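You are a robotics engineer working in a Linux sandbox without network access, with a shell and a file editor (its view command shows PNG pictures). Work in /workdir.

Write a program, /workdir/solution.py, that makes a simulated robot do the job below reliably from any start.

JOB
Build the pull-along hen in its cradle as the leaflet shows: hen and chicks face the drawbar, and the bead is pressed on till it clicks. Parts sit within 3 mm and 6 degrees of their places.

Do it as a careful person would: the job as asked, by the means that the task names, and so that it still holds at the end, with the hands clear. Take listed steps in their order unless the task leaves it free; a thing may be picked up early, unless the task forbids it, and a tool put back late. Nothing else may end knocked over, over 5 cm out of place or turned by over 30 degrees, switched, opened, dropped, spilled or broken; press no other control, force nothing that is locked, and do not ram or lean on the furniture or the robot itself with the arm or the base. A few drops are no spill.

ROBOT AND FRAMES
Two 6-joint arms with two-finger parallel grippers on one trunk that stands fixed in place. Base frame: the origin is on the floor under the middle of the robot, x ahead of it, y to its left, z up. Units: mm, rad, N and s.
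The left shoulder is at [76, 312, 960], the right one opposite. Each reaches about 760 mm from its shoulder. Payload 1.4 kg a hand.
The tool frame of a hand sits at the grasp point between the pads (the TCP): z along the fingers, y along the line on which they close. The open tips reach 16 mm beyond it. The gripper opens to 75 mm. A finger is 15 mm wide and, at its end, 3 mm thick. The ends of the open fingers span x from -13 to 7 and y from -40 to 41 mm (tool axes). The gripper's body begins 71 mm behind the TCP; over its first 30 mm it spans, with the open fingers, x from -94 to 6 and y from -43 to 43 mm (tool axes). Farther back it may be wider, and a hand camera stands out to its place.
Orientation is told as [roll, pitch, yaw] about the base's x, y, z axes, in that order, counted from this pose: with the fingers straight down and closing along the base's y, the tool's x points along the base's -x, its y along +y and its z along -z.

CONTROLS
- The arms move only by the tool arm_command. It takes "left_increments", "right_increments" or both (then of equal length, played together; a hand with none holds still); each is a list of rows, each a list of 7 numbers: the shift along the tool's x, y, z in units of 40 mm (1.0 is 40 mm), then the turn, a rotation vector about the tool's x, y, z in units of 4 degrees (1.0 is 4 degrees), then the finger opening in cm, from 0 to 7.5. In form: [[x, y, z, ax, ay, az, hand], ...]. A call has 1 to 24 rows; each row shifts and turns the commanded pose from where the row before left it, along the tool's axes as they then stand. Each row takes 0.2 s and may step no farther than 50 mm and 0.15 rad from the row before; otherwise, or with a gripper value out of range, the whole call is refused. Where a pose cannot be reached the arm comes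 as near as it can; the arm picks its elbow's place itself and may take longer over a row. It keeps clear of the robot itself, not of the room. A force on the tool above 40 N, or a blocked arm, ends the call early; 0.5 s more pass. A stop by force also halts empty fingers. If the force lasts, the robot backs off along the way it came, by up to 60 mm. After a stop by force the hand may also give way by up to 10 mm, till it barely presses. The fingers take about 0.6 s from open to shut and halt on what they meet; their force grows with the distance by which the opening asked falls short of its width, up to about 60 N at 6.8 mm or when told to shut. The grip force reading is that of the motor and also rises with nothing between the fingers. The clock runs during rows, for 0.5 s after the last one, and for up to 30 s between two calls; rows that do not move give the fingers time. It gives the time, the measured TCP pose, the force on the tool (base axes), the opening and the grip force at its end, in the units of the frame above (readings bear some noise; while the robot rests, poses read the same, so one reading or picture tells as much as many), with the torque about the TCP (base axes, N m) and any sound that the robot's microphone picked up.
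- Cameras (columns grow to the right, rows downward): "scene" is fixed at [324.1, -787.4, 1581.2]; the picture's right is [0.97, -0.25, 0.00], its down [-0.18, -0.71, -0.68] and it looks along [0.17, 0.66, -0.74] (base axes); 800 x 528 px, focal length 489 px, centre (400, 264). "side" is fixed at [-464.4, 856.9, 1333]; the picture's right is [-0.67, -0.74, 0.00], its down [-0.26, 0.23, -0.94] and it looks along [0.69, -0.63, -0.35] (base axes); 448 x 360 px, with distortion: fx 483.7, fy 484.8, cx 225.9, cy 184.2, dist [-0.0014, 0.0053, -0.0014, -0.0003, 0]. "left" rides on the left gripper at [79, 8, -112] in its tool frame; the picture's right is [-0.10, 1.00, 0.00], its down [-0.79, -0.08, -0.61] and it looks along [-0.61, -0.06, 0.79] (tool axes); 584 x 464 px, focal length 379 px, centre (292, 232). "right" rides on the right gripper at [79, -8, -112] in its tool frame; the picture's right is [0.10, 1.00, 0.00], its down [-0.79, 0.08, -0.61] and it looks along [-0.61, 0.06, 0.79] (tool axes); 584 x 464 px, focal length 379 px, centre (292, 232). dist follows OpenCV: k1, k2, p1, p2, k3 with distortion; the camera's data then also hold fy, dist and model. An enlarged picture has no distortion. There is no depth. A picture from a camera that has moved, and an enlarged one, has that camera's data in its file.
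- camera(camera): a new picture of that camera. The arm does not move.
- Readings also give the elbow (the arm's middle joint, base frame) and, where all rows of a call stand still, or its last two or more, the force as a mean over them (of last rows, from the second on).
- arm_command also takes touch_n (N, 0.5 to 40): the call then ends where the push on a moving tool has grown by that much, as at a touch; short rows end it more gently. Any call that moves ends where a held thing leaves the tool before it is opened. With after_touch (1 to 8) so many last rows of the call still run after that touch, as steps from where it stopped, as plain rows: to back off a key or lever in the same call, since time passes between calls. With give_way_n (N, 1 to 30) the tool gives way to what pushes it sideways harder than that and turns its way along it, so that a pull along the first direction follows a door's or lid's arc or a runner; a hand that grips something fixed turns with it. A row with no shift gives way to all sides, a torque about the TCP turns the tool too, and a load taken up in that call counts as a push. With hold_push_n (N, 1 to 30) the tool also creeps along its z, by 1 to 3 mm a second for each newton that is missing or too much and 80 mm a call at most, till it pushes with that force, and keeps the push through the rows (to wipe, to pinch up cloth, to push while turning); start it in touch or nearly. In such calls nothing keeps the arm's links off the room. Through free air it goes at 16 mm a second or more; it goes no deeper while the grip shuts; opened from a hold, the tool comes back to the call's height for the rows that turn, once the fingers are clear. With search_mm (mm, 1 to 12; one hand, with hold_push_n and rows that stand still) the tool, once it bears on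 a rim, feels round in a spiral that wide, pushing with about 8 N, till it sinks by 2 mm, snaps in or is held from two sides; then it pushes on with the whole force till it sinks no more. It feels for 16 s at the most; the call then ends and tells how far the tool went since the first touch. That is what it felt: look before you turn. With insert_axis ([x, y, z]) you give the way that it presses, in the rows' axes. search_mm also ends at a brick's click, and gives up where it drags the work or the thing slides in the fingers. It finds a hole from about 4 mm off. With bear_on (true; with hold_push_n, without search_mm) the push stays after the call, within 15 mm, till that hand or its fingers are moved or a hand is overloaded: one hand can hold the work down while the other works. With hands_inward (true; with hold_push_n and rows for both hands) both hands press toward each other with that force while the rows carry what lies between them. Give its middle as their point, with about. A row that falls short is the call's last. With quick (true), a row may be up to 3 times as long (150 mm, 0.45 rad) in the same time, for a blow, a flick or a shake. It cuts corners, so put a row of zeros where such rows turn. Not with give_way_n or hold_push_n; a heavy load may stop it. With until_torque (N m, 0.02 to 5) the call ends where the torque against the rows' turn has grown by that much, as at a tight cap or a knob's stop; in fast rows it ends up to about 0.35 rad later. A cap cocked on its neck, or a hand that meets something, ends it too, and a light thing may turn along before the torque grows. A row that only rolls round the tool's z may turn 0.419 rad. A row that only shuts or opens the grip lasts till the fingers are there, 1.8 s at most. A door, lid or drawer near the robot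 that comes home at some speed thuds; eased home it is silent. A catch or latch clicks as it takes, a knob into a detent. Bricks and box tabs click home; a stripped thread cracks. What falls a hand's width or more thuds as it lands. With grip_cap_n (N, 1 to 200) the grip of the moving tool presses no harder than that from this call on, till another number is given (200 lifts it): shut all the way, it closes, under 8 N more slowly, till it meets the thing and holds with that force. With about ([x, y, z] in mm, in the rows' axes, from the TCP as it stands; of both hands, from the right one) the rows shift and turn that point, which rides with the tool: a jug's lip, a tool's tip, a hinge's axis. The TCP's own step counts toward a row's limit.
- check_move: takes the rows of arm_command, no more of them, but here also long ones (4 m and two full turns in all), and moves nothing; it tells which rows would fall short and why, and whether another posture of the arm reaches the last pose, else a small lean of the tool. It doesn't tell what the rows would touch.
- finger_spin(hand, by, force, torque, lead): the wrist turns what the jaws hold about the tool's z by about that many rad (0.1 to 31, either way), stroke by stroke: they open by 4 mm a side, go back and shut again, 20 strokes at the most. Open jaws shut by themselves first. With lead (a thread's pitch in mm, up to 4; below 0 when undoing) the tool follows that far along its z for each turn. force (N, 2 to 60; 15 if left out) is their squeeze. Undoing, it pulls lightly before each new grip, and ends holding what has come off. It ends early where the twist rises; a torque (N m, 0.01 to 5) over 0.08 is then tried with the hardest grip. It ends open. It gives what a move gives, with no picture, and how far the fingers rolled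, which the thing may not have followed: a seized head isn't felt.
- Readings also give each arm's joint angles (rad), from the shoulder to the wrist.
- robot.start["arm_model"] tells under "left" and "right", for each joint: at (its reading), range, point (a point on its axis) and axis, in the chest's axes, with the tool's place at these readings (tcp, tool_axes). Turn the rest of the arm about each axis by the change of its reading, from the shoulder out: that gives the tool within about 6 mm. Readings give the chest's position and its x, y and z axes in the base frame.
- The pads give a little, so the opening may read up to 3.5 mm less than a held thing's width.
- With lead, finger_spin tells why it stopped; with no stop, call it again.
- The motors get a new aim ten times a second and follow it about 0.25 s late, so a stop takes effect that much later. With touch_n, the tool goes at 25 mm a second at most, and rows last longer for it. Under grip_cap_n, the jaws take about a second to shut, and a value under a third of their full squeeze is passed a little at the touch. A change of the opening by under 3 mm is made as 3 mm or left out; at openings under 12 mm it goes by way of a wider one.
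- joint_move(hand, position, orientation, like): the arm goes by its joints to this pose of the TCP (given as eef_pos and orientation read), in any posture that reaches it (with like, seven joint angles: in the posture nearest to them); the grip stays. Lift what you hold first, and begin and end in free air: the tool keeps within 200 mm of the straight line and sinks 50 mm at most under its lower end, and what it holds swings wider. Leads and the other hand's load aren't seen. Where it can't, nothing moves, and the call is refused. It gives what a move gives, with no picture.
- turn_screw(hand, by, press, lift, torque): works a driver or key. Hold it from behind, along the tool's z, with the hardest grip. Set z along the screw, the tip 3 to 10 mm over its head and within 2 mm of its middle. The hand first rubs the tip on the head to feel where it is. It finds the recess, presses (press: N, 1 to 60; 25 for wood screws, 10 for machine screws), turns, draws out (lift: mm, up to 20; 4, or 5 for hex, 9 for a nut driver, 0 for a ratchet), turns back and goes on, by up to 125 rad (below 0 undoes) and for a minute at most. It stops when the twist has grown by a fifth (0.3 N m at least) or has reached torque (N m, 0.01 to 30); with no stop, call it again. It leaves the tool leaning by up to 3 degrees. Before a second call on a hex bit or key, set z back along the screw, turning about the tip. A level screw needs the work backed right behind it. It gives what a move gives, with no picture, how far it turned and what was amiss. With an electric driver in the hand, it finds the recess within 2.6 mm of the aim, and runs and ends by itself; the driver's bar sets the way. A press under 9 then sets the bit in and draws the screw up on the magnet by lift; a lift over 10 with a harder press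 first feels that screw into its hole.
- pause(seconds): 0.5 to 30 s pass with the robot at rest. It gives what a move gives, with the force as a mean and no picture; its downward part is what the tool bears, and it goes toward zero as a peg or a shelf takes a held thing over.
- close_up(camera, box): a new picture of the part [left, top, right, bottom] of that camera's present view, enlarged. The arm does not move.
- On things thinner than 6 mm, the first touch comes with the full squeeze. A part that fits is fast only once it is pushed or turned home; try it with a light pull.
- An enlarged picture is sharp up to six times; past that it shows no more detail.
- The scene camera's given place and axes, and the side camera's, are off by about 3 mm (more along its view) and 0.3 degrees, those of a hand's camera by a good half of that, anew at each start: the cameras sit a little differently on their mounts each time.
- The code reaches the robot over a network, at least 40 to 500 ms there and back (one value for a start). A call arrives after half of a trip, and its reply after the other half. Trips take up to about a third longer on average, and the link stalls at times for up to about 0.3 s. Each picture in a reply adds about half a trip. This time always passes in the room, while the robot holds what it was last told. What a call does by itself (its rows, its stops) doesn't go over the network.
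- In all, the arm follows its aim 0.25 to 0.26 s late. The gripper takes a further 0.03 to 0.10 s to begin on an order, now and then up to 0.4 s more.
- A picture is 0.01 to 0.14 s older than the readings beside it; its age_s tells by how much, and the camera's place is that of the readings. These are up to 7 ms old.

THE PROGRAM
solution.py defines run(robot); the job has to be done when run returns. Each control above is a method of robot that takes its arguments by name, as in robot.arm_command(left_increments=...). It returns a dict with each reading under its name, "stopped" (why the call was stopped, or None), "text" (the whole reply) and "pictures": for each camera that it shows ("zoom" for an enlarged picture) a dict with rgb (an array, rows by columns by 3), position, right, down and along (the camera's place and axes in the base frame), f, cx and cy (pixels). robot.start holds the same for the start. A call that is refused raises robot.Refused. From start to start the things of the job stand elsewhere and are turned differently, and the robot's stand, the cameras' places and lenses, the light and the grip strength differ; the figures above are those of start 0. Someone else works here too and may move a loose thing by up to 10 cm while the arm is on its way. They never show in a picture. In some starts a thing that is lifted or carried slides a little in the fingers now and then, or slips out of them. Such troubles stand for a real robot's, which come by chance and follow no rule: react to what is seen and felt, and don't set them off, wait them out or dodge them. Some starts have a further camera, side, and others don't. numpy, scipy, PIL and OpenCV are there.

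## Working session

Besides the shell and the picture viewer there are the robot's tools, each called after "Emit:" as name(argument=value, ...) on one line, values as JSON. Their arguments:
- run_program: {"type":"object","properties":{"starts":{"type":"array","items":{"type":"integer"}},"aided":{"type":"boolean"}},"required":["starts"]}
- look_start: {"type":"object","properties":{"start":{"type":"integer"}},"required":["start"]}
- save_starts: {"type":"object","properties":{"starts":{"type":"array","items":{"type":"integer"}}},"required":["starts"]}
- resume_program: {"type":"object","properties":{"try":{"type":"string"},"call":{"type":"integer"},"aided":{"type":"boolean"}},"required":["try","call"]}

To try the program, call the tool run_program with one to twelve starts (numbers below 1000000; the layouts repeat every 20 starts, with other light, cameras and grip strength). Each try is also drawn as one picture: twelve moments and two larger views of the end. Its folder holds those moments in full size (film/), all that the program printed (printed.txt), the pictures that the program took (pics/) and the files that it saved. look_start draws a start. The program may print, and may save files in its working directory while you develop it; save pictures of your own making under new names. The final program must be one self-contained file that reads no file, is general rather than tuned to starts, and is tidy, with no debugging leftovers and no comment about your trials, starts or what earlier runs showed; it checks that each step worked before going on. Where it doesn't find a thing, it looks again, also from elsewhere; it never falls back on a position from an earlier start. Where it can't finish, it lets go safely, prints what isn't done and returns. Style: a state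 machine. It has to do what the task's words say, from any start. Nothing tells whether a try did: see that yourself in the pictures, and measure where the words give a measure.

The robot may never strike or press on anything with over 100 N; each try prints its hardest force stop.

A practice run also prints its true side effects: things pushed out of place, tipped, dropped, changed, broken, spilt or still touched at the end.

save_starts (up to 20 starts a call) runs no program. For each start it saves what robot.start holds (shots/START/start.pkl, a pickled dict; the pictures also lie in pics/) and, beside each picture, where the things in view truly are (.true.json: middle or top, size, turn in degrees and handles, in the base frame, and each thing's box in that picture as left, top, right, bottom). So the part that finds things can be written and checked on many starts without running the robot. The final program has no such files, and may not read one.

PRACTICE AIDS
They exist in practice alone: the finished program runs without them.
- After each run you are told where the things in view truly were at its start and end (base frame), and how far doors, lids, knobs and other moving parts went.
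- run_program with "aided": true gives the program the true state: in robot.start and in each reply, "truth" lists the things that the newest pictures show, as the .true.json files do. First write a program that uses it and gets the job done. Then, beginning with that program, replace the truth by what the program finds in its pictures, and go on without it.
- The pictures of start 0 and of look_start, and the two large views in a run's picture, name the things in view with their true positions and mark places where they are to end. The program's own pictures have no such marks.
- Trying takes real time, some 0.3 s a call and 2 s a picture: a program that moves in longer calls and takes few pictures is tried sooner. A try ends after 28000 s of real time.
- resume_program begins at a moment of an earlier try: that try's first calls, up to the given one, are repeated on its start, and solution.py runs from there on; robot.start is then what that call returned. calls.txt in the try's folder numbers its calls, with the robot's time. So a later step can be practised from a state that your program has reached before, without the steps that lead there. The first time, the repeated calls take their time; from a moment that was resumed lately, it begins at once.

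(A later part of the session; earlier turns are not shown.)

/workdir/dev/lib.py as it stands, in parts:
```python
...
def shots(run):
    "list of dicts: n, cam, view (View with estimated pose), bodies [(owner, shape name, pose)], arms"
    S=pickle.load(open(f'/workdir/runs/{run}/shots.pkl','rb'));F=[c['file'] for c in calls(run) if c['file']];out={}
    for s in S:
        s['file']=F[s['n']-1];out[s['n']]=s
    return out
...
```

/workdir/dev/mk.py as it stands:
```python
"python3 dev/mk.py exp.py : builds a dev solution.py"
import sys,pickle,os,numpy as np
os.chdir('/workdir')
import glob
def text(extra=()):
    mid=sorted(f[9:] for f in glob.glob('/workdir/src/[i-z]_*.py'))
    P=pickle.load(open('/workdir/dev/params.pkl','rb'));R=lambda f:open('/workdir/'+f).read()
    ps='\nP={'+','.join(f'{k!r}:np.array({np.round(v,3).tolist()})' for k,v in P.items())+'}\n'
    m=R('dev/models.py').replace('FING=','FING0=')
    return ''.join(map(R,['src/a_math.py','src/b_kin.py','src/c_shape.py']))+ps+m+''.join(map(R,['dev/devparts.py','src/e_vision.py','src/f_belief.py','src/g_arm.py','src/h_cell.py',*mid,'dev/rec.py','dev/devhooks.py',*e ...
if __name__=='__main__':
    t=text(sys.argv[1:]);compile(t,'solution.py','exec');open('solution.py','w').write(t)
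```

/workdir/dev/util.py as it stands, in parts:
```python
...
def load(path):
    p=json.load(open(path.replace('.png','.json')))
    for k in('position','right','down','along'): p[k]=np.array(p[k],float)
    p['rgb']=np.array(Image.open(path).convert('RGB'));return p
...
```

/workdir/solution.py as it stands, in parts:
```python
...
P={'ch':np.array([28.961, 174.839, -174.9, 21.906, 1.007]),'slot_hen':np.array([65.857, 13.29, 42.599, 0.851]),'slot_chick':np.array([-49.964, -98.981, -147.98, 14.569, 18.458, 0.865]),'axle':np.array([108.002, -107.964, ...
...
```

```bash
cd /workdir && cat src/m_job.py
```

```text
# ---------------------------------------------------------------- fitting a part

GRIP_FORCE, PAD_GIVE = 45.0, 1.7
ENTRY, HOME = 5.0, 1.3
ON_GRIP = np.array([1.3, 0.7, 1.3])
IN_HAND, SEATED = spread(0.6, 1.5), spread(0.4, 1.0)
ASIDES = 0.9 * np.array([(0, 0), (0, 0), (1, 0), (-1, 0), (0, 1), (0, -1)])
FORCES = (1.5, 3, 5, 8, 12, 17, 22, 27, 32)
SIDEWAYS_FORCE = 12.0


class Fitting:
    """The part in a hand on its way into a seat. Its progress is told in mm short of home."""

    def __init__(self, cell, part, move):
        self.cell, self.part, self.arm, self.seat = cell, part, move.arm, move.seat
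        likeness = nearest_likeness(part.kind, move.pose)
        part.put(self.arm, part.local @ inv(likeness), IN_HAND)
        final, out = move.pose @ inv(likeness), self.seat.local_out
        self.stop, self.lean = final[:3, 3] @ out, final[:3, :3]
        self.hover = self.seat.depth + HOVER
        self.front = out * (part.shape.points @ out).min()
        self.planned_hold, self.tries = part.local, 0
        self.arm.heard = ""

    def aim(self, short):
        """The tool's pose with the part so far short of home."""
        aside = ASIDES[self.tries] @ np.eye(3)[self.seat.local_out == 0]
        return self.seat.pose @ frame(short * self.seat.local_out + aside, self.lean) @ inv(self.part.local)

    @property
    def tip(self):
        """The end of the part that goes in first, in the tool's frame."""
        return place(self.part.local, self.front)

    @property
    def mouth(self):
        return place(self.seat.pose, self.front + self.seat.depth * self.seat.local_out)

    @property
    def short(self):
        return self.seat.misfit(self.part.pose)[0]

    @property
    def slid(self):
        mm, degrees = apart(self.planned_hold, self.part.local)
        return mm > 3 or degrees > 7

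    @property
    def arrived(self):
        if self.part.kind == "bead":
            return "snap" in self.arm.heard or "click" in self.arm.heard
        return self.short < self.stop + (1.5 if self.stop or self.seat is not self.seat.whole else 0.7)

    def watch(self):
        self.part.loosen(IN_HAND / 2)
        seen = self.cell.look([self.arm.side, self.arm.other.side], [*stack(self.seat.host), self.part], self.mouth)
        if seen[-1] is False:
            raise Missing(self.part)

    def settle(self, short, within):
        """Brings the part so far short of home, and within so many mm of its line."""
        self.arm.settle(self.aim(short), within + 2 * np.abs(self.seat.local_out), self.tip, self.seat.pose[:3, :3])

    def advance(self, step, force):
        """Pushes the part on, and tells how far it went."""
        before = self.short
        self.arm.press(self.aim(max(before - step, self.stop - 0.8)), -force * self.seat.out, self.tip, pace=2.5)
        self.seat.host.jostle()
        return before - self.short


# ---------------------------------------------------------------- the job

MOST_SETBACKS = 8


class State(Enum):
    SURVEY = auto()
    CHOOSE = auto()
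    REACH = auto()
    GRASP = auto()
    ROUTE = auto()
    APPROACH = auto()
    LINE_UP = auto()
    ENTER = auto()
    PUSH = auto()
    RELEASE = auto()
    CHECK = auto()
    TAMP = auto()
    SQUEEZE = auto()
    INSPECT = auto()
    RECOVER = auto()
    SEARCH = auto()
    PUT_DOWN = auto()
    FINISH = auto()
    DONE = auto()


class Job:
    """The state machine: each state is a method of the same name, which gives the next state."""

    def __init__(self, robot):
        self.cell = Cell(robot)
        self.seats = unpack(self.cell)
        self.setbacks, self.inspections = Counter(), 0
        self.seat = self.part = self.move = self.fitting = self.suspect = self.attempt = None

    def run(self, state=State.SURVEY):
        while state is not State.DONE:
            try:
                state = getattr(self, state.name.lower())()
            except (Setback, self.cell.robot.Refused) as trouble:
                print(f"{state.name}: {trouble}")
                self.setbacks[self.seat] += 1
                self.suspect = getattr(trouble, "thing", self.suspect)
                state = State.RECOVER if self.setbacks[self.seat] < MOST_SETBACKS + 4 else State.DONE
        left = [seat.name for seat in self.seats if not seat.done]
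        print("Not done: " + ", ".join(left) if left else "The hen is built.")

    @property
    def held(self):
        return next((thing for thing in self.cell.things if thing.holder), None)

    def survey(self):
        """Finds the things, and learns the errors of both arms from them."""
        cell, scene = self.cell, self.cell.cameras["scene"]
        roots = [thing for thing in cell.things if thing.parent is None]
        for shot in itertools.chain([(scene, scene.view(cell.robot.start["pictures"]["scene"]))], overviews(cell)):
            if shot[0].parent:
                for node in [shot[0].parent] + [thing for thing in (*roots, cell.chassis) if thing.known]:
                    cell.measure([shot], node)
            for thing in roots:
                if not thing.found and (thing.kind in FIXTURES or shot[0].parent):
                    find(cell, shot, thing, *next(grounds(cell, thing)))
        return State.CHOOSE

    def best_move(self, parts):
        """The part that is easiest to bring to the seat, and what to do with it first."""
        relays = [seat.perch for seat in self.seats
                  if seat.kind == self.seat.kind and seat.kind in PERCHES and not (seat.part or seat.perch.part)]
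        for least in (0.4, -1.0, -2.5):
            best, chosen = Move(), None
            for part in parts:
                move = Routes(self.cell, part, least).first_move(self.seat, relays, best.cost)
                if move.cost < best.cost:
                    best, chosen = move, part
            if chosen:
                return chosen, best
        return None, None

    def choose(self):
        """Takes up the leaflet's next seat."""
        seat = next((seat for seat in self.seats if not seat.done), None)
        if seat is not self.seat:
            for arm in self.cell.arms.values():
                arm.mishaps.clear()
        self.seat, self.fitting = seat, None
        if self.setbacks[seat] >= MOST_SETBACKS:
            return State.FINISH
        if seat is None:
            return State.INSPECT
        if seat.part and seat.kind in ("pin", "wing") and self.setbacks[seat] % 4 < 3:
            self.part = seat.part
            return State.TAMP if seat.kind == "pin" else State.SQUEEZE
        spare = [thing for thing in self.cell.things
                 if thing.kind == seat.kind and not (thing.seat and thing.seat in self.seats)]
        begun = [thing for thing in spare if not thing.seat or thing.seat.whole in self.seats]
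        parts = [seat.part] if seat.part else begun or spare
        lost = [thing for thing in lineage(seat.host) + lineage(parts[0]) if not thing.found]
        if lost:
            self.suspect = lost[0]
            return State.SEARCH
        self.part, self.move = self.best_move([part for part in parts if part.known])
        if self.part is None:
            raise Setback(f"there is no way to bring the {seat.name}")
        return State.REACH

    def grasp_pose(self, back=0.0):
        return self.part.pose @ self.move.grip @ frame(-back * Z)

    def sight(self):
        """Looks at the part that is about to be taken."""
        arm, nodes = self.move.arm, stack(self.part)
        seen = self.cell.look([arm.side] + [arm.other.side] * bool(self.part.holder), nodes)
        if seen[-1] is False:
            raise Missing(nodes[seen.index(False)])

    def reach(self):
        """Brings the open hand before the part, wherever that is."""
        cell, part, arm = self.cell, self.part, self.move.arm
        if part.holder:
            travel(cell, part.holder, self.move.meeting)
        self.attempt = arm, self.grasp_pose()
        arm.spread_to(self.move.width + TAKING_PLAY)
        travel(cell, arm, self.grasp_pose(BACK_OFF), short=45)
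        expected = part.pose
        self.sight()
        if apart(expected, part.pose)[0] > 12 and not part.holder:
            return State.CHOOSE
        travel(cell, arm, self.grasp_pose(BACK_OFF))
        if part.seat and part.seat.hold:
            hold_down(cell, arm.other, -part.seat.hold, [self.grasp_pose(), arm.pose])
        return State.GRASP

    def grasp(self):
        """Closes on the part, frees it from its place or the other hand, and sees how it is held."""
        cell, part, arm = self.cell, self.part, self.move.arm
        giver = part.holder
        arm.settle(self.grasp_pose(BACK_OFF - 8), (3, 2, 4))
        self.sight()
        arm.escape = -BACK_OFF * self.grasp_pose()[:3, 2]
        arm.go(self.grasp_pose(12), pace=6)
        arm.go(self.grasp_pose(3), pace=5)
        arm.settle(self.grasp_pose(), ON_GRIP)
        arm.shut(GRIP_FORCE)
        if abs(arm.gap + PAD_GIVE - self.move.width) > 4:
            raise Setback(f"the {part.kind} is not held as planned")
        arm.escape = None if giver else way_out(part.seat, part.pose)
        part.jostle()
        part.unseat()
        part.put(arm, inv(self.move.grip), spread(1, 3))
        if giver:
            giver.escape = -BACK_OFF * giver.pose[:3, 2]
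            giver.spread_to(giver.gap + PAD_GIVE + LEAVING_PLAY)
        arm.get_clear()
        arm.other.get_clear()
        if cell.look([arm.side] + [arm.other.side] * bool(giver), [part]) == [False]:
            raise Missing(part)
        return State.ROUTE

    def route(self):
        """Chooses the next move by how the part lies in the hand."""
        self.part, self.move = self.best_move([self.held])
        if self.part is None:
            self.setbacks[self.seat] += 1
            return State.PUT_DOWN
        return State.APPROACH if self.move.grip is None else State.REACH

    def approach(self):
        """Brings the part before its seat, with the other hand's camera watching."""
        cell, arm = self.cell, self.move.arm
        fitting = self.fitting = Fitting(cell, self.part, self.move)
        self.attempt = arm, fitting.aim(fitting.stop)
        travel(cell, arm, fitting.aim(fitting.hover), short=20)
        own = unit(cell.cameras[arm.side].pose[:3, 3] - fitting.mouth)
        post_observer(cell, arm.other, fitting.mouth, [self.part, fitting.seat.host],
                      [own, fitting.seat.out + 0.5 * own], work=[fitting.aim(fitting.hover), fitting.aim(fitting.stop)])
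        fitting.watch()
        if fitting.slid:
            return State.ROUTE
        travel(cell, arm, fitting.aim(fitting.hover))
        return State.LINE_UP

    def line_up(self):
        """Corrects the hand until the pictures agree that the part is before the seat."""
        fitting = self.fitting
        arm, seat = fitting.arm, fitting.seat
        for _ in range(3):
            aim = fitting.aim(fitting.hover)
            fitting.settle(fitting.hover, 1.5)
            fitting.watch()
            if fitting.slid:
                return State.ROUTE
            if strides(aim, fitting.aim(fitting.hover)) < 2.5:
                break
        if seat.hold and arm.other.escape is None:
            hold_down(self.cell, arm.other, seat.hold, [arm.pose, fitting.aim(fitting.stop)])
            fitting.watch()
        return State.ENTER

    def enter(self):
        """Puts the part in by the first few mm, or draws it back to try a little to one side."""
        fitting = self.fitting
        arm, seat = fitting.arm, fitting.seat
        arm.escape = (ENTRY + HOVER) * seat.out
        arm.go(fitting.aim(seat.depth + 2.5), pace=4)
        fitting.settle(seat.depth + 2.5, 0.65)
        fitting.advance(fitting.short - seat.depth + ENTRY, 2.0 * abs(seat.hold))
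        fitting.watch()
        short, aside, _ = seat.misfit(self.part.pose)
        if short < seat.depth - 2.2 and aside < 2.5:
            return State.PUSH
        arm.get_clear()
        fitting.tries += 1
        if fitting.tries == len(ASIDES):
            raise Setback(f"the {seat.kind} does not go in")
        return State.LINE_UP

    def push(self):
        """Pushes no harder than it takes to bring the part home."""
        fitting = self.fitting
        for force in FORCES:
            if force > SIDEWAYS_FORCE and not fitting.seat.local_out[2]:
                break
            while not fitting.arrived and fitting.advance(4.0, force) > 1.2:
                pass
            if fitting.arrived:
                fitting.watch()
                if fitting.arrived or fitting.slid:
                    break
        return State.RELEASE

    def release(self):
        fitting, part = self.fitting, self.part
        arm, seat, short = fitting.arm, fitting.seat, max(fitting.short, 0)
        arm.relax()
        arm.spread_to(arm.gap + PAD_GIVE + LEAVING_PLAY)
        arm.escape = -BACK_OFF * arm.pose[:3, 2]
        seat.receive(part, SEATED, short)
        part.loosen(spread(0.5 + 0.5 * short * np.abs(seat.local_out), 1.5))
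        arm.get_clear()
        seat.host.jostle()
        if part.kind == "bead" and not fitting.arrived:
            raise Setback("the bead did not click")
        return State.CHECK

    def judge(self, seat, sides):
        """Looks whether the part in a seat sits well; None if it cannot be seen."""
        seen = self.cell.look(sides, stack(seat.part), seat.middle, max(WINDOW, seat.part.shape.radius + 15))[-1]
        if seen is False:
            raise Missing(seat.part)
        short, aside, degrees = seat.misfit(seat.part.pose)
        return seen and bool(short < (HOME if seat is seat.whole else 4) and aside < 2.2 and degrees < 4.5)

    def check(self):
        """Sees how the part sits now that it has been let go; if it is hidden, from elsewhere."""
        cell, seat, fitting, self.fitting = self.cell, self.part.seat, self.fitting, None
        may_press = fitting and seat is self.seat and seat.kind in ("pin", "wing")
        good = self.judge(seat, [*cell.arms])
        if may_press and not (good or good is None and seat.misfit(self.part.pose)[0] < HOME):
            return State.TAMP if seat.kind == "pin" else State.SQUEEZE
        for arm in cell.arms.values():
            arm.get_clear()
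        for arm in cell.arms.values():
            if good is None and post_observer(cell, arm, seat.middle, [self.part], [seat.out]):
                good = self.judge(seat, [arm.side])
        if not good:
            raise Setback(f"the {seat.name} does not sit well")
        seat.done = seat is self.seat
        return State.CHOOSE

    def tamp(self):
        """Presses a pin home with shut fingertips."""
        cell, pin, seat = self.cell, self.part, self.seat
        arm = min(cell.arms.values(), key=lambda arm: (arm.escape is not None, abs(arm.chain.foot[1] - seat.pose[1, 3])))

        def head():
            return place(pin.pose, pin.shape.points[:, 2].max() * Z)

        pose = bearing_pose(cell, arm, [head()], [arm.other.pose])
        come_to_bear(cell, arm, pose)
        if arm.other.escape is None:
            hold_down(cell, arm.other, seat.hold, [pose])
        cell.look([arm.side], stack(pin))
        tip = fingertip(pose)
        pose = frame(head() - pose[:3, :3] @ tip, pose[:3, :3])
        home = head()[2] - seat.misfit(pin.pose)[0]
        arm.settle(shifted(pose, 3 * Z), (0.8, 0.8, 2), tip, np.eye(3))
        arm.go(shifted(pose, -TOUCH * Z), pace=5, pressing=True)
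        for force in FORCES[3:]:
            height = place(arm.pose, tip)[2]
            arm.press(shifted(pose, min(height - head()[2] - 2, 0) * Z), -force * Z, tip)
            if force > 20 and place(arm.pose, tip)[2] < home + 0.5:
                break
        seat.receive(pin, SEATED)
        pin.loosen(spread([0, 0, 3], 0))
        arm.get_clear()
        seat.host.jostle()
        return State.CHECK

    def squeeze(self):
        """Presses the wings home between the fingers, across the hen."""
        cell, seat = self.cell, self.seat
        hen = seat.host
        wings = [other for other in self.seats if other.kind == "wing" and other.part]
        flanks = np.array([flank(hen, wings, side) for side in (1, -1)])
        (high, low), now = flanks.T[0] * [1, -1], flanks.T[1] * [1, -1]
        middle = (high + low + now.sum()) / 4
        grips = squeezing_grips(middle, high - low)
        obstacles = cell.obstacles([wing.part for wing in wings] + [hen])
        opening = 2 * np.abs(now - middle).max() + TAKING_PLAY
        plans = [(*best_grip(grips, [Stop(arm, grips, hen.pose[None], 0, 0 * Z, opening - high + low, obstacles, 0.4)])[:2], arm)
                 for arm in cell.arms.values()]
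        cost, grip, arm = min(plans, key=lambda plan: plan[0])
        if np.isinf(cost):
            raise Setback("there is no way to press the wings on")
        for each in cell.arms.values():
            each.get_clear()
        self.part, self.move = hen, Move(cost, arm, grips.frames[grip])
        arm.spread_to(opening)
        travel(cell, arm, self.grasp_pose(BACK_OFF + 10))
        self.sight()
        arm.escape = -(BACK_OFF + 10) * arm.pose[:3, 2]
        arm.go(self.grasp_pose(5), pace=6)
        arm.settle(self.grasp_pose(), ON_GRIP)
        arm.shut(GRIP_FORCE)
        arm.spread_to(arm.gap + PAD_GIVE + TAKING_PLAY)
        for wing in wings:
            wing.receive(wing.part, SEATED)
            wing.part.loosen(spread([2, 0, 0], 0))
        arm.get_clear()
        hen.jostle()
        self.part = seat.part
        return State.CHECK

    def inspect(self):
        """Looks over the finished toy; whatever is amiss is taken up again."""
        self.inspections += 1
        if self.inspections > 3:
            return State.FINISH
        for side, y in (("left", 90), ("right", -90)):
            seats = [seat for seat in self.seats if (seat.pose[1, 3] - self.cell.chassis.pose[1, 3]) * y > 0]
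            post_observer(self.cell, self.cell.arms[side], place(self.cell.chassis.pose, (0, y, 40)),
                          [seat.part for seat in seats], (), (280, 400))
            for seat in seats:
                seat.part.loosen(SEATED / 2)
                seat.done = self.judge(seat, [side, "scene"]) is not False
        return State.FINISH if all(seat.done for seat in self.seats) else State.CHOOSE

    def recover(self):
        """Gets both hands clear after a setback, and finds out what they still hold."""
        cell, part, fitting = self.cell, self.held, self.fitting
        if self.attempt:
            self.attempt[0].mishaps.append(self.attempt[1])
        if part and part.holder.gap < 3:
            self.suspect = part
            part.put(None, part.pose, STILL)
            part.found, part = False, None
        if part and fitting and fitting.arm.escape is not None and fitting.short < fitting.seat.depth - 3:
            self.suspect = None
            return State.RELEASE
        for arm in sorted(cell.arms.values(), key=lambda arm: arm.pressing):
            if arm.opening == 0 and arm.gap > 3 and not (part and part.holder is arm):
                arm.spread_to(arm.gap + PAD_GIVE + TAKING_PLAY)
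            arm.get_clear()
        self.fitting = None
        if self.setbacks[self.seat] >= MOST_SETBACKS:
            return State.PUT_DOWN if part else State.FINISH
        if part and self.suspect is part and self.setbacks[self.seat] % 3 == 0:
            return State.PUT_DOWN
        if part:
            self.suspect = None
            return State.ROUTE
        return State.SEARCH if self.suspect else State.CHOOSE

    def search(self):
        cell, thing, self.suspect = self.cell, self.suspect, None
        near = thing.pose[:3, 3] if np.any(thing.base[:2, 3]) or thing.parent else None
        if near is not None:
            near[2] = min(near[2], CHASSIS_TOP)
        if thing.seat:
            thing.seat.done = False
        thing.unseat()
        if thing is cell.chassis:
            thing = thing.parent
        seats = {thing.origin, self.seat, self.seat and self.seat.kind in PERCHES and self.seat.perch}
        seats = [seat for seat in seats if seat and seat.kind == thing.kind and not seat.part and seat.host.known]
        thing.found = False
        if not search_for(cell, thing, near, seats):
            self.setbacks[self.seat] += 3
            raise Setback(f"the {thing.kind} is nowhere to be seen")
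        return State.CHOOSE

    def put_down(self):
        """Lays the held part on the table, to take it anew or to leave it there."""
        part = self.held
        arm = part.holder
        pose = laying_pose(self.cell, part)
        travel(self.cell, arm, shifted(pose, 25 * Z))
        arm.go(pose, pace=5)
        arm.spread_to(arm.gap + PAD_GIVE + TAKING_PLAY)
        part.put(None, part.pose, STILL)
        part.origin, self.suspect, arm.escape = None, part, 50 * Z
        arm.get_clear()
        return State.SEARCH if self.setbacks[self.seat] < MOST_SETBACKS else State.FINISH

    def finish(self):
        for arm in self.cell.arms.values():
            park(self.cell, arm)
        return State.DONE


def run(robot):
    Job(robot).run()
```

```bash
cd /workdir && cat src/j_route.py
```

```text
# ---------------------------------------------------------------- the kit

PERCHES = {"wheel": 12.0, "pin": 13.2, "wing": 8.0}
SHORTS = {"pin": (0, 4, 6, 8), "wing": (0, 3, 6, 8)}


class Seat:
    """A place for a part on its host. The part leaves it along out, after depth mm.

    Where working at it would roll the chassis, hold tells on which side to press the chassis down.
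    """

    def __init__(self, name, kind, host, at, out, depth, hold=0):
        self.name, self.kind, self.host, self.local = name, kind, host, frame(at)
        self.local_out, self.depth, self.hold = out, depth, hold
        self.shorts = SHORTS.get(kind, (0,))
        self.whole, self.part, self.done = self, None, False

    @cached_property
    def perch(self):
        """The outer end of the seat, where a part can wait for a better grip or the other hand."""
        short = PERCHES[self.kind]
        perch = Seat(self.name, self.kind, self.host, self.local[:3, 3] + short * self.local_out,
                     self.local_out, self.depth - short, self.hold)
        perch.shorts, perch.whole = (0,), self
        return perch

    @property
    def pose(self):
        return self.host.pose @ self.local

    @property
    def middle(self):
        return place(self.pose, SHAPES[self.kind].middle)

    @property
    def out(self):
        return self.host.pose[:3, :3] @ self.local_out

    def receive(self, part, play, short=0.0):
        part.put(self.host, shifted(self.local, short * self.local_out), play)
        part.seat, self.part = self, part

    def way_from(self, poses):
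        """The shift that takes a part from some pose in this seat to just outside it."""
        short = (poses[..., :3, 3] - self.pose[:3, 3]) @ self.out
        return np.multiply.outer(np.maximum(self.depth - short, 0) + HOVER, self.out)

    def variants(self, leaning):
        """Poses in which a part may be let go here, and their costs."""
        leans = [(np.eye(3), 0.0)]
        if leaning:
            leans += [(turn(side * axis, 2.5), 2.5) for axis in np.eye(3) for side in (1, -1)]
        found = [(shifted(self.pose @ frame(R=lean), self.out * short) @ likeness, 1.2 * np.sqrt(short) + cost)
                 for short in self.shorts for lean, cost in leans for likeness in likenesses(self.kind)]
        return map(np.array, zip(*found))

    def misfit(self, pose):
        """How far a part at some pose is short of this seat and beside it (mm), and turned (degrees)."""
        relative = inv(self.pose) @ pose
        step = offset(np.eye(4), relative @ inv(nearest_likeness(self.kind, relative)))
        turned = np.cross(step[3:], self.local_out) if self.kind in ROUND else step[3:]
        return (step[:3] @ self.local_out, np.linalg.norm(np.cross(step[:3], self.local_out)),
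                np.linalg.norm(turned) / DEGREE)


def way_out(seat, pose):
    return 20 * Z if seat is None else seat.way_from(pose)


def leaflet(chassis, hen):
    """The seats in the leaflet's order."""
    corners = [("rear right", 1, -108), ("rear left", -1, -108), ("front right", 1, 108), ("front left", -1, 108)]
    return [
        *(Seat(name + " wheel", "wheel", chassis, (41.3 * side, y, -10.9), side * X, 43.6)
          for name, side, y in corners),
        *(Seat(name + " linchpin", "pin", chassis, (61.2 * side, y, -22.8), Z, 19.9, -side)
          for name, side, y in corners),
        Seat("drawbar", "bar", chassis, (0, 154.8, 0.5), Z, 19.5),
        Seat("bead", "bead", chassis, (0, 154.8, 10.1), Z, 10),
        Seat("hen", "hen", chassis, (0, 65.9, 0), Z, 16),
        *(Seat(name + " wing", "wing", hen, (15.9 * side, 5, 46.2), side * X, 14.1, side)
          for name, side in (("right", 1), ("left", -1))),
        *(Seat(kind + " feather", kind, hen, (0, y, 78.3), Z, 14)
          for kind, y in (("blue", -38.8), ("orange", -20.8), ("teal", -3.4))),
        Seat("comb", "comb", hen, (0, 38, 122.3), Z, 11),
        *(Seat(name + " chick", "chick", chassis, (0, y, 0), Z, 15.6)
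          for name, y in (("first", -50), ("second", -99), ("third", -148))),
    ]


# For each tray: the kind of each part, its place, and how deep it stands in the tray.
TRAY_LAYOUT = {
    "tray1": [("wheel", (x, y, 32.5), 12.5) for x in (0, 70) for y in (0, -94)]
             + [("pin", (-75, y, 6), 11) for y in (25, -23, -71, -119)],
    "tray2": [("hen", (0.8, -6.3, 21.9), 16), ("teal", (-74.1, 77.5, 21.9), 14),
              ("orange", (-74.1, 9.5, 21.9), 14), ("blue", (-74.2, -57.4, 21.9), 14),
              ("comb", (-149.1, 69.2, 21.9), 11)]
             + [("wing", (-149.1, y, 25.4), 15) for y in (3.4, -72.5)]
             + [("chick", (-219.1, y, 21.9), 15.6) for y in (64.6, -3.3, -71.3)],
}
CHASSIS_TOP, IN_SLOT = 796.7, spread(0.5, 1.5)


def unpack(cell):
    """Enters the kit's things in the cell, not yet found, and gives the leaflet's seats."""
    cradle = cell.add("cradle", None, frame(CHASSIS_TOP * Z), STILL)
    cell.chassis = cell.add("chassis", cradle, frame(), spread([0.7, 0.7, 0.05], [0.02, 0.02, 0.15]))
    for name, layout in TRAY_LAYOUT.items():
        tray = cell.add(name, None, frame(TABLE * Z), STILL)
        for kind, at, depth in layout:
            Seat("tray", kind, tray, at, Z, depth).receive(cell.add(kind, tray, frame(), IN_SLOT), IN_SLOT)
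    for kind in ("bar", "bead"):
        cell.add(kind, None, frame(TABLE * Z), STILL)
    for thing in cell.things:
        thing.found = thing.parent is not None
    return leaflet(cell.chassis, next(thing for thing in cell.things if thing.kind == "hen"))


# ---------------------------------------------------------------- choosing routes

HEN_FLANK = 10.4
RELAY_COST, HANDOVER_COST, FAIR_COST = 6.0, 5.0, 13.0


@lru_cache(None)
def hand_as_obstacle(gap):
    return Obstacles(hand_bodies(np.eye(4), gap), in_cell=False)


def room_between_hands(relative, giver_widths, taker_widths):
    """Clearance while one hand comes in and the other leaves; relative is the taker seen from the giver."""
    room = np.zeros(len(relative))
    for width in np.unique(np.round(giver_widths)):
        chosen = np.round(giver_widths) == width
        tools, shut = relative[chosen], taker_widths[chosen] - 1.5
        holding, leaving = hand_as_obstacle(width - 1.5), hand_as_obstacle(width + LEAVING_PLAY)
        room[chosen] = least_room(
            [(holding, tools, shut)]
            + [(holding, tools @ frame(-back * Z), shut + 1.5 + TAKING_PLAY) for back in (0, 12, BACK_OFF)]
            + [(leaving, frame(back * Z) @ tools, shut) for back in (0, 12, BACK_OFF)], 1.5)
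    return room


class Move:
    """The next thing to do with a part, and the cost of the whole route that it begins.

    The arm takes the part with this grip: where it lies, or from the other hand, which first goes to
    the meeting pose. With no grip, the arm holds the part and leaves it at this pose in the seat.
    """

    def __init__(self, cost=np.inf, arm=None, grip=None, width=None, meeting=None, seat=None, pose=None):
        self.cost, self.arm, self.grip, self.width = cost, arm, grip, width
        self.meeting, self.seat, self.pose = meeting, seat, pose


def draw(costs, count):
    """Numbers drawn at random, the cheap ones more often."""
    odds = np.exp((costs.min() - costs) / 2)
    return np.random.default_rng(len(costs)).choice(len(costs), count, p=odds / odds.sum())


def grip_pairs(holds, wanted, kind):
    """Pairs of grips that leave each other room: the hold's number, the other grip, its width, their cost."""
    turns = likenesses(kind)
    picks = np.c_[draw(holds.costs, 15000), draw(wanted.costs, 15000)[::-1], draw(np.zeros(len(turns)), 15000)]
    hold, want, twin = np.unique(picks, axis=0).T
    grips, cost = turns[twin] @ wanted.frames[want], holds.costs[hold] + wanted.costs[want]
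    relative = np.linalg.inv(holds.frames)[hold] @ grips
    palms = hand_balls(relative, 0 * cost)[:, HAND[:, 4] == 0]
    good = np.nonzero(hand_as_obstacle(30).clearance(palms[:, ::2], BULK_ROOM + 6) > BULK_ROOM + 5)[0]
    good = good[np.argsort(cost[good])[:4000]]
    room = room_between_hands(relative[good], holds.widths[hold[good]], wanted.widths[want[good]])
    cost[good] += 8 * np.exp(-room / 2.5)
    good = good[room > 1.5]
    return hold[good], grips[good], wanted.widths[want[good]], cost[good]


def handovers(giver, holds, wanted, kind, obstacles, most):
    """The best moves by which the other hand gets a wanted grip, by the number of the giver's hold."""
    found = {}
    if not (len(holds.costs) and len(wanted.costs)):
        return found
    hold, grips, widths, costs = grip_pairs(holds, wanted, kind)
    if not len(costs):
        return found
    random = np.random.default_rng(0)
    tools = frames(random.uniform([380, -160, 830], [480, 120, 930], (15000, 3)),
                   Rotation.random(15000, random_state=0).as_matrix())
    effort = strain(giver, tools) + (tools[:, 2, 3] - 830) / 90 + np.where(tools[:, 2, 2] < 0.3, 0, np.inf)
    at, pair = draw(2 * effort, 60000), draw(costs, 60000)
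    takers = tools[at] @ (np.linalg.inv(holds.frames)[hold] @ grips)[pair]
    cost = costs[pair] + effort[at] + strain(giver.other, takers) + HANDOVER_COST
    fresh = (k for k in np.argsort(cost)[:np.isfinite(cost).sum()] if hold[pair[k]] not in found)
    for k in itertools.islice(fresh, 5 * most + 300):
        hands = [(giver, tools[at[k]]), (giver.other, takers[k])]
        if between_balls(*(bulk_balls(*hand) for hand in hands)) > BULK_ROOM and all(
                obstacles.clearance(balls, 20) > 15 and room_at_trunk(balls[:len(HAND)]) > 15
                for balls in (arm_balls(arm, T @ frame(-back * Z), 50) for arm, T in hands for back in (0, 70))):
            found[hold[pair[k]]] = Move(cost[k], giver.other, grips[pair[k]], widths[pair[k]], tools[at[k]])
            if len(found) == most:
                break
    return found


class Routes:
    """Works out how a part can get to a seat, with things as they stand."""

    def __init__(self, cell, part, least):
        self.cell, self.part, self.least = cell, part, least
        self.grips = grips_for(part.kind)
        self.obstacles, self.holder, self.stops = cell.obstacles(cell.riding_on(part)), part.holder, {}
        if self.holder:
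            self.hold = Grips([inv(part.local)], [self.holder.gap + 1.5], [0.0])

    def taking(self, arm, seat):
        """With no seat, the part is taken where it is."""
        if (arm, seat) not in self.stops:
            pose, home = (seat.pose, seat) if seat else (self.part.pose, self.part.seat)
            self.stops[arm, seat] = Stop(arm, self.grips, pose @ likenesses(self.part.kind), 0,
                                         way_out(home, pose), TAKING_PLAY, self.obstacles, self.least)
        return self.stops[arm, seat]

    def leaving(self, arm, seat, grips):
        if (arm, seat, grips) not in self.stops:
            poses, costs = seat.variants(leaning=grips is not self.grips)
            self.stops[arm, seat, grips] = Stop(arm, grips, poses, costs, seat.way_from(poses), LEAVING_PLAY,
                                                self.obstacles, self.least)
        return self.stops[arm, seat, grips]

    def carried(self, source, seat, limit):
        """The best way for one arm to take the part and leave it in a seat."""
        best = Move(limit)
        for arm in self.cell.arms.values():
            if self.holder is arm and source is None:
                stop = self.leaving(arm, seat, self.hold)
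                cost, _, poses = best_grip(self.hold, [stop], limit)
                if np.isfinite(cost):
                    best = Move(cost, arm, seat=seat, pose=inv(seat.pose) @ stop.poses[poses[0]])
            elif (source or not self.holder) and np.isfinite(self.taking(arm, source).cost).any():
                stops = [self.taking(arm, source), self.leaving(arm, seat, self.grips)]
                cost, grip, poses = best_grip(self.grips, stops, best.cost)
                if cost < best.cost:
                    best = Move(cost, arm, likenesses(self.part.kind)[poses[0]] @ self.grips.frames[grip],
                                self.grips.widths[grip])
        return best if best.arm else Move()

    def relayed(self, relay, seat, limit):
        """The same by way of another seat."""
        onward = self.carried(relay, seat, limit - RELAY_COST)
        move = self.carried(None, relay, limit - RELAY_COST - onward.cost) if onward.arm else onward
        move.cost += onward.cost + RELAY_COST
        return move

    def passed(self, giver, seat, twice):
        """The same from hand to hand, once or there and back."""
        kind = self.part.kind
        holds = self.hold if self.holder else self.taking(giver, None).workable()
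        if not len(holds.costs):
            return Move()
        wanted = self.leaving(giver if twice else giver.other, seat, self.grips).workable()
        if twice:
            back = handovers(giver.other, self.grips, wanted, kind, self.obstacles, 120)
            wanted = Grips(self.grips.frames[[*back]], self.grips.widths[[*back]], [*map(cost_of, back.values())])
        for hold, move in handovers(giver, holds, wanted, kind, self.obstacles, 1).items():
            if self.holder:
                return move
            return Move(move.cost, giver, likenesses(kind)[holds.origins[hold]] @ holds.frames[hold], holds.widths[hold])
        return Move()

    def first_move(self, seat, relays, limit=np.inf):
        """Longer routes are only looked into while no short one comes at a fair cost."""
        givers = [self.holder] if self.holder else self.cell.arms.values()
        best = self.carried(None, seat, limit)
        for relay in relays:
            if best.cost > FAIR_COST:
                best = min(best, self.relayed(relay, seat, min(best.cost, limit)), key=cost_of)
        for twice in (False, True):
            if min(best.cost, limit) > FAIR_COST + (1 + twice) * HANDOVER_COST:
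                best = min([best] + [self.passed(giver, seat, twice) for giver in givers], key=cost_of)
        return best


def cost_of(move):
    return move.cost


def flank(hen, wings, side):
    """How far one side of the hen stands out with its wing home, and how far it does now."""
    for seat in wings:
        if seat.hold == side:
            home = abs(seat.local[0, 3]) + seat.part.shape.points[:, 0].max()
            return home, home + seat.misfit(seat.part.pose)[0]
    return HEN_FLANK, HEN_FLANK


def squeezing_grips(middle, width):
    """Grips across the hen, in its frame, that bear on the wings and pass clear of the pegs."""
    pegs = np.array([(0, y, 46.6) for y in (18, -8)])
    tools = np.array([frame((middle, 5 + y, 46.6 + z), tool_axes(slanted(angle), side * X)) @ frame([0, 0, 6 - TIP])
                      for y in range(-20, 21, 4) for z in range(0, 13, 3) for angle in range(180, 361, 6)
                      for side in (1, -1)])
    x, _, z = np.moveaxis([place(inv(tool), pegs) for tool in tools], -1, 0)
    back, front, _, _ = finger_at(z)
    room = np.max([z - TIP, x - front, 0.74 * (back - x)], 0).min(1)
    pads = (tools @ [0, 0, TIP - 6, 1])[:, 1:3] - pegs.mean(0)[1:]
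    cost = np.linalg.norm(pads, axis=1) / 5 + 8 * np.exp(-(room - 3.5) / 1.5)
    return Grips(tools[room > 5.5], np.full((room > 5.5).sum(), width), cost[room > 5.5])


def laying_pose(cell, part):
    """A tool pose that lays the held part on a free place of the table, as flat as may be."""
    arm, random, count = part.holder, np.random.default_rng(0), 6000
    tools = frames(random.uniform([390, -260, 0], [450, 120, 0], (count, 3)),
                   Rotation.random(count, random_state=0).as_matrix())
    hand = hand_balls(tools, np.full(count, arm.gap + PAD_GIVE + TAKING_PLAY))
    heights = (tools @ part.local)[:, 2] @ np.c_[part.shape.sparse, np.ones(len(part.shape.sparse))].T
    tools[:, 2, 3] = TABLE + 1 - np.minimum(heights.min(1), (hand[..., 2] - hand[..., 3]).min(1) - 2)
    cost = strain(arm, tools, 25 * Z) + tools[:, 2, 3] + heights.max(1) / 2 + heights.mean(1) / 2
    obstacles = cell.obstacles([part])
    for k in np.argsort(cost)[:min(200, np.isfinite(cost).sum())]:
        around = np.r_[place(tools[k] @ part.local, part.shape.middle)[:2], TABLE + 10]
        if (obstacles.coarse.query(around)[0] > part.shape.radius + 25
                and obstacles.clearance(hand_balls(shifted(tools[k], 6 * Z), arm.gap + 2 * TAKING_PLAY)) > 5):
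            return tools[k]
    raise Setback(f"there is no room to lay the {part.kind} down")
```

```bash
cd /workdir/dev && cat lib.py | head -60; cat show.py; cat res; cat b; cat l; cat devhooks.py; ./l 026 | grep -v -E "advance|watch" | tail -30
```

```text
"offline: loads the dev program's code (without experiment) and gives access to a run's shots"
import sys,os;sys.path.insert(0,'/workdir/dev')
from util import *
import mk
exec(mk.text())
def shots(run):
    "list of dicts: n, cam, view (View with estimated pose), bodies [(owner, shape name, pose)], arms"
    S=pickle.load(open(f'/workdir/runs/{run}/shots.pkl','rb'));F=[c['file'] for c in calls(run) if c['file']];out={}
    for s in S:
        s['file']=F[s['n']-1];out[s['n']]=s
    return out
def view_of(s): return View(load(s['file']),s['pose'],(1,1,1) if s['balance'] is None else s['balance'])
def bodies_of(s): return [(SHAPES[n],T) for o,n,T in s['bodies'] if n]
"python3 show.py run out cols scale n[:u0,v0,u1,v1][r] ... ; r = raw"
from lib import *
run,out,cols,s=sys.argv[1],sys.argv[2],int(sys.argv[3]),float(sys.argv[4]);S=shots(run);ims=[]
for a in sys.argv[5:]:
    raw=a.endswith('r');a=a.rstrip('r').split(':');sh=S[int(a[0])];v=view_of(sh)
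    im=overlay(v,bodies_of(sh),s,[] if raw else None)
    if a[1:]:
        u0,v0,u1,v1=[int(float(x)*s) for x in a[1].split(',')];im=im[v0:v1,u0:u1].copy()
    cv2.putText(im,f"{a[0]} {sh['cam']}",(4,14),0,.5,(255,255,0),1);ims.append(im)
tile(ims,cols,out)
#!/bin/sh
# dev/res RUN CALL [extra python] : builds a solution.py that resumes from a checkpoint
cd /workdir; cat > dev/_res.py <<EOF
DEV['stop']=1
def body(robot):
    job=restore(robot,'$1',$2);job.setbacks.clear()
    $3
    job.run(State.CHOOSE)
run=devrun(body)
EOF
dev/b _res
#!/bin/sh
cd /workdir && python3 dev/mk.py dev/base.py dev/$1.py
#!/bin/sh
grep -v -E '^    #|^== ' /workdir/runs/$1*/log.txt | sed -E "s/ +/ /g; s/\[ /[/g; s/ \]/]/g; s/stopped None \[\]//; s/'hold_push_n': //; s/([0-9]\.[0-9])[0-9]+/\1/g; s/-?0\.0?([] ])/0\1/g" | cut -c1-${2:-260}

import sys,pickle,time,os
np.set_printoptions(precision=2,suppress=True,linewidth=220)
def overlay(view,bodies,s=1,which=None,gamma=.75):
    D=Drawing(view,bodies);im=cv2.resize((255*(np.clip(view.rgb,0,255)/255)**gamma).astype(np.uint8),None,fx=s,fy=s,interpolation=cv2.INTER_CUBIC)
    for i in(which if which is not None else range(len(bodies))):
        e=D.edges(i,4,3000)
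        for p,o in zip(e['pixel'],e['outline']): cv2.circle(im,tuple(np.round(((p+.5)*s-.5)*16).astype(int)),9,(255,0,255) if o else (0,255,255),-1,cv2.LINE_AA,4)
    return im
def six(v): return np.r_[v[:3],np.degrees(v[3:])]
DEV=dict(n=0,shots=[],save=True,tag='')
def nameof(n): return getattr(n,'kind',None) or getattr(n,'side',None) or getattr(n,'name','?')
_snap=Cell.snap
def _flush(cell):
    for (cam,view),n,tag,st in DEV.pop('last',[]):
        view.pose=cam.pose if st==[a.read.tobytes() for a in cell.arms.values()] else view.pose
        owners,bodies=cell.bodies(cam)
        DEV['shots'].append(dict(n=n,cam=cam.name,pose=view.pose,balance=cam.balance,tag=tag,bodies=[(nameof(o),next((k for k,v in SHAPES.items() if v is s),None),T) for o,(s,T) in zip(owners,bodies)],
            arms={h:dict(pose=a.pose,read=a.read,gap=a.gap) for h,a in cell.arms.items()}))
def snap(self,name,*zoom):
    shot=_snap(self,name,*zoom);DEV['n']+=1;DEV['cell']=self;shot[1].n=DEV['n']
    DEV.setdefault('last',[]).append((shot,DEV['n'],DEV['tag'],[a.read.tobytes() for a in self.arms.values()]));return shot
Cell.snap=snap
_send=Arm._send
def send(self,rows,**kw):
    if 'cell' in DEV: _flush(DEV['cell'])
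    _send(self,rows,**kw)
    tx=self.robot.log[-1][2]['text']
    for l in tx.split('\n'):
        if any(w in l.lower() for w in('sound','click','thud','heard','short','reach')): print('    SAID',l[:200])
Arm._send=send
_fit=Cell.fit
def fit(self,shot,node,*a,**k):
    t=time.process_time();f=_fit(self,shot,node,*a,**k)
    if f.expected>=15: print(f"    #{getattr(shot[1],'n',0)} {shot[0].name} {nameof(node)} exp {f.expected} cnt {f.count} sup {f.support:.2f} sure {f.sureness:.2f} det {f.detail:.2f} d",six(offset(f.start,f.pose)),'sd',six(np.sqrt(np.diag(np.linalg.inv(f.information+f.prior))))[:3],'wide' if a else '')
    return f
Cell.fit=fit
def devrun(body):
    def run(robot):
        out=sys.stdout;sys.stdout=open('log.txt','w',buffering=1);robot=Recorder(robot)
        try: body(robot)
        except BaseException:
            import traceback;traceback.print_exc(file=sys.stdout);print(traceback.format_exc()[-600:],file=out)
        finally:
            if 'cell' in DEV: _flush(DEV['cell'])
            robot.save();pickle.dump(DEV['shots'],open('shots.pkl','wb'));sys.stdout=out
    return run
def truth_frames(robot):
    d={}
    tr=robot.start['truth'];tr=tr['things'] if isinstance(tr,dict) else tr
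    for x in tr: d.setdefault(x['name'],[]).append(x)
    return d
def populate(cell,G):
    flat=on_table
    cell.chassis=cell.add('chassis',cell.add('cradle',None,frame([550.2,-100.1,796.7]),flat(.5,.2)),np.eye(4),spread([.7,.7,.05],[.02,.02,.15]))
    cell.trays={n:cell.add(n,None,np.array(g),flat(.7,.4)) for n,g in zip(TRAY_LAYOUT,G)};cell.parts={}
    for n,tray in cell.trays.items():
        for kind,at,depth in TRAY_LAYOUT[n]:
            s=Seat('tray',kind,tray,at,Z,depth);s.part=cell.add(kind,tray,s.local,spread(.5,1.5));s.part.seat=s;cell.parts.setdefault(kind,[]).append(s.part)
    cell.parts['bar']=[cell.add('bar',None,np.array(G[2]),flat(1,1))]
    cell.parts['bead']=[cell.add('bead',None,frame([*G[3],740]),flat(6,.01))]
def ori(pitch=0,yaw=0,lean=0):
    return turn(Z,yaw)@turn(Y,-pitch)@turn(X,lean)@HAND_DOWN
def jgo(a,goal,**kw):
    q1,room=a.solve(goal)
    if room<0: print('   OUT OF REACH',room)
    n=int(np.ceil(max(np.abs(q1-a.q).max()/.1,1)))
    a.drive([a.chain.tool(a.q+(q1-a.q)*k/n) for k in range(1,n+1)],pace=40)
class _CP(pickle.Pickler):
    def persistent_id(self,o):
        if isinstance(o,Recorder): return 'robot'
        if isinstance(o,Shape): return 'shape:'+next(k for k,v in SHAPES.items() if v is o)
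        if isinstance(o,type) and globals().get(o.__name__) is o: return 'class:'+o.__name__
        if isinstance(o,View): return 'view:'+repr((o.f,o.centre.tolist(),o.width,o.height))
def checkpoint(job,name):
    robot=job.cell.robot;n=DEV.get('base',0)+len(robot.log)-1
    os.makedirs('ck',exist_ok=True);_CP(open(f'ck/{n}.pkl','wb')).dump(job);print('CHECKPOINT',n,name)
def restore(robot,run,n):
    class U(pickle.Unpickler):
        def persistent_load(self,p):
            if p=='robot': return robot
            k,v=p.split(':',1)
            if k=='view':
                f,c,w,h=eval(v);return View(dict(rgb=np.zeros((h,w,3)),f=f,cx=c[0]+.5,cy=c[1]+.5),np.eye(4))
            return SHAPES[v] if k=='shape' else globals()[v]
    job=U(open(f'/workdir/runs/{run}/ck/{n}.pkl','rb')).load();DEV['base']=n
    for a in job.cell.arms.values():
        if 'left_eef_pos' in robot.start: a.note(robot.start)
    return job
CHECKPOINT 495 bead
 -> bead left cost 2.3 grip w 22.4 dir [0.3 -0.1 -0.9]
 in hand [-0.3 0 -0.1 0.1 -0.5 0] gap 21.2 width 22.4
 -> bead left cost 0.7 put bead [0 0 0 0 0 0]
 SAID heard: snap
 judge bead True [-0.1 0 0 0 0.2 0]
CHECKPOINT 534 hen
 -> hen right cost 3.5 grip w 33.0 dir [0.6 -0.1 -0.7]
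 in hand [1.7 0 1. 0 0.5 0.1] gap 32.1 width 33.0
 -> hen right cost 0.4 put hen [0 0 0 0 0 0]
 judge hen True [0 0 -0.4 0 0 -0.1]
CHECKPOINT 570 right wing
 -> right wing right cost 17.8 grip w 10 dir [0 0 -1.]
 in hand [0.4 0 0.6 -3.6 -1.0 0] gap 9.4 width 10.0
 -> right wing left cost 15.9 grip w 34.1 dir [-0.2 -0.9 -0.2] MEET
GRASP: the wing is not held as planned
Not done: right wing, left wing, blue feather, orange feather, teal feather, comb, first chick, second chick, third chick
```

```bash
cd /workdir/dev && python3 - <<'E'
from lib import *
S=shots('026_start3')
for n,s in S.items(): print(n,s['cam'],{k:round(a['gap'],1) for k,a in s['arms'].items()}, round(load(s['file'])['f']))
for k in ('wing','wingx','comb','ten_comb','ten_feather','ten_chick','sock','henx','flat','slot_chick','slot_hen','ten_hen','barh','pin','wheel'): print(k,np.round(P[k],1).tolist())
E
cat ../shots/3/pics/*scene.true.json | head -c 3000
```

```text
1 left {'left': 33.2, 'right': 75.0} 379
2 left {'left': 33.2, 'right': 75.0} 379
3 left {'left': 21.2, 'right': 75.0} 379
4 left {'left': 21.2, 'right': 75.0} 606
5 right {'left': 21.2, 'right': 75.0} 984
6 left {'left': 21.2, 'right': 75.0} 546
7 right {'left': 21.2, 'right': 75.0} 979
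8 left {'left': 21.2, 'right': 75.0} 534
9 right {'left': 21.2, 'right': 75.0} 982
10 left {'left': 21.2, 'right': 75.0} 533
11 right {'left': 21.2, 'right': 75.0} 982
12 left {'left': 30.2, 'right': 75.0} 616
13 right {'left': 30.2, 'right': 75.0} 979
14 right {'left': 30.2, 'right': 43.0} 379
15 right {'left': 30.2, 'right': 43.0} 379
16 right {'left': 30.2, 'right': 32.1} 379
17 right {'left': 74.5, 'right': 32.1} 586
18 left {'left': 74.5, 'right': 32.1} 916
19 right {'left': 74.5, 'right': 32.1} 616
20 left {'left': 74.5, 'right': 32.1} 916
21 right {'left': 74.5, 'right': 32.1} 613
22 left {'left': 74.5, 'right': 32.1} 914
23 right {'left': 74.5, 'right': 32.1} 611
24 left {'left': 74.5, 'right': 32.1} 914
25 left {'left': 74.5, 'right': 41.1} 584
26 right {'left': 74.5, 'right': 41.1} 430
27 right {'left': 74.5, 'right': 20.1} 379
28 right {'left': 74.5, 'right': 20.1} 379
29 right {'left': 74.5, 'right': 9.4} 379
30 left {'left': 44.5, 'right': 9.4} 379
31 right {'left': 44.5, 'right': 9.4} 379
32 left {'left': 44.5, 'right': 9.4} 379
33 right {'left': 44.5, 'right': 9.4} 379
wing [[27.8, -6.5], [28.4, 3.4], [21.4, 14.5], [7.4, 17.6], [-12.4, 11.7], [-29.6, 12.6], [-22.9, -4.2], [-11.7, -15.5], [5.3, -18.0], [20.3, -14.5]]
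wingx [5.0, 1.0, 13.0, 4.3, 0.5]
comb [[13.8, 1.0], [19.5, 9.4], [17.3, 15.4], [12.3, 16.4], [7.4, 12.5], [5.2, 20.5], [0.4, 23.4], [-4.6, 20.4], [-6.7, 12.6], [-11.6, 16.5], [-16.7, 15.5], [-18.6, 9.3], [-13.4, 1.0]]
ten_comb [11.4, 10.9, 1.4, 1.9]
ten_feather [11.0, 14.0, 1.5, 2.0]
ten_chick [17.2, 15.6, 1.5, 1.8]
sock [38.0, -3.4, -20.8, -38.8, 10.8]
henx [10.4, 5.3, 0.9, 18.0, -8.0, 46.6, 3.5, 25.0, 1.2, 45.1, 105.0, 3.0]
flat [4.9, 0.7]
slot_chick [-50.0, -99.0, -148.0, 14.6, 18.5, 0.9]
slot_hen [65.9, 13.3, 42.6, 0.9]
ten_hen [41.5, 16.0, 1.5, 2.0, 6.2]
barh [8.9, 0.3, 10.9, 0.3, 42.3, 4.0, 0.3]
pin [6.5, 19.2, 34.2, 2.0, 3.0, 1.0, 1.0]
wheel [28.0, 7.0, 2.0, 14.1, 12.0, 0.3, 8.5, 1.3]
{"time_s": 0.0, "things": [{"name": "red wheel", "centre": [578.0, 312.0, 773.0], "size": [54.0, 24.0, 54.0], "yaw": -109.0, "tilt": 0, "foot_top_z": [746.0, 800.0], "box": [229, 393, 264, 422]}, {"name": "walnut linchpin", "centre": [515.0, 360.0, 763.0], "size": [13.0, 13.0, 35.0], "yaw": -109.0, "tilt": 0, "foot_top_z": [746.0, 781.0], "box": [249, 448, 259, 459]}, {"name": "red wheel", "centre": [547.0, 224.0, 773.0], "size": [54.0, 24.0, 54.0], "yaw": -109.0, "tilt": 0, "foot_top_z": [746.0, 800.0], "box": [281, 363, 313, 391]}, {"name": "walnut linchpin", "centre": [499.0, 315.0, 763.0], "size": [13.0, 13.0, 35.0], "yaw": -109.0, "tilt": 0, "foot_top_z": [746.0, 781.0], "box": [277, 431, 286, 442]}, {"name": "red wheel", "centre": [644.0, 290.0, 773.0], "size": [54.0, 24.0, 54.0], "yaw": -109.0, "tilt": 0, "foot_top_z": [746.0, 800.0], "box": [210, 362, 244, 389]}, {"name": "walnut linchpin", "centre": [484.0, 270.0, 763.0], "size": [13.0, 13.0, 35.0], "yaw": -109.0, "tilt": 0, "foot_top_z": [746.0, 781.0], "box": [303, 414, 312, 425]}, {"name": "red wheel", "centre": [613.0, 201.0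, 773.0], "size": [54.0, 24.0, 54.0], "yaw": -109.0, "tilt": 0, "foot_top_z": [746.0, 800.0], "box": [261, 333, 293, 360]}, {"name": "walnut linchpin", "centre": [468.0, 224.0, 763.0], "size": [13.0, 13.0, 35.0], "yaw": -109.0, "tilt": 0, "foot_top_z": [746.0, 781.0], "box": [329, 398, 338, 409]}, {"name": "walnut drawbar", "centre": [371.0, 292.0, 745.0], "size": [70.0, 28.0, 10.0], "yaw": -59.0, "tilt": 0, "foot_top_z": [740.0, 750.0], "box": [347, 454, 367, 478]}, {"name": "wooden hen", "centre": [683.0, -490.0, 816.0], "size": [132.0, 50.0, 138.0], "yaw": -105.0, "tilt": 0, "foot_top_z": [747.0, 885.0], "box": [439, 76, 486, 124]}, {"name": "walnut wing", "centre": [539.0, -449.0, 764.0], "size": [58.0, 10.0, 37.0], "yaw": -105.0, "tilt": 0, "foot_top_z": [746.0, 783.0], "box": [493, 142, 516, 162]}, {"name": "walnut wing", "centre": [520.0, -523.0, 764.0], "size": [58.0, 10.0, 37.0], "yaw": -105.0, "tilt": 0, "foot_top_z": [746.0, 783.0], "box": [518, 127, 539, 146]}, {"name": "red comb", "centre": [555.0, -385.0, 768.0], "size": [38.0, 10.0, 35.0], "yaw": -105.0, "tilt": 0, "foot_top_z": [751.0, 786.0], "box": [475, 158, 491, 172]}, {"name": "teal tail feather", "centre": [629.0, -399.0, 786.0], "size": [21.0, 10.0, 75.0], "yaw": -105.0, "tilt": 0, "foot_top_z": [748.0, 823.0], "box": [452, 128, 463, 153]}, {"name": "orange tail feather", "centre": [611.0, -469.0, 784.0], "size": [31.0, 10.0, 71.0], "yaw": -105.0, "tilt": 0, "foot_top_z": [748.0, 819.0], "box": [474, 113, 490, 140]}, {"name": "blue tail feather", "centre": [592.0, -541.0, 776.0], "size": [41.0, 10.0, 56.0], "yaw": -105.0, "tilt": 3, "foot_top_z": [747.0, 805.0], "box": [496, 104, 514, 127]}]}
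```

```bash
cd /workdir/dev && python3 show.py 026_start3 /tmp/a.png 3 1.2 29 30 32 29r 30r 32r
```

```text
(no output)
```

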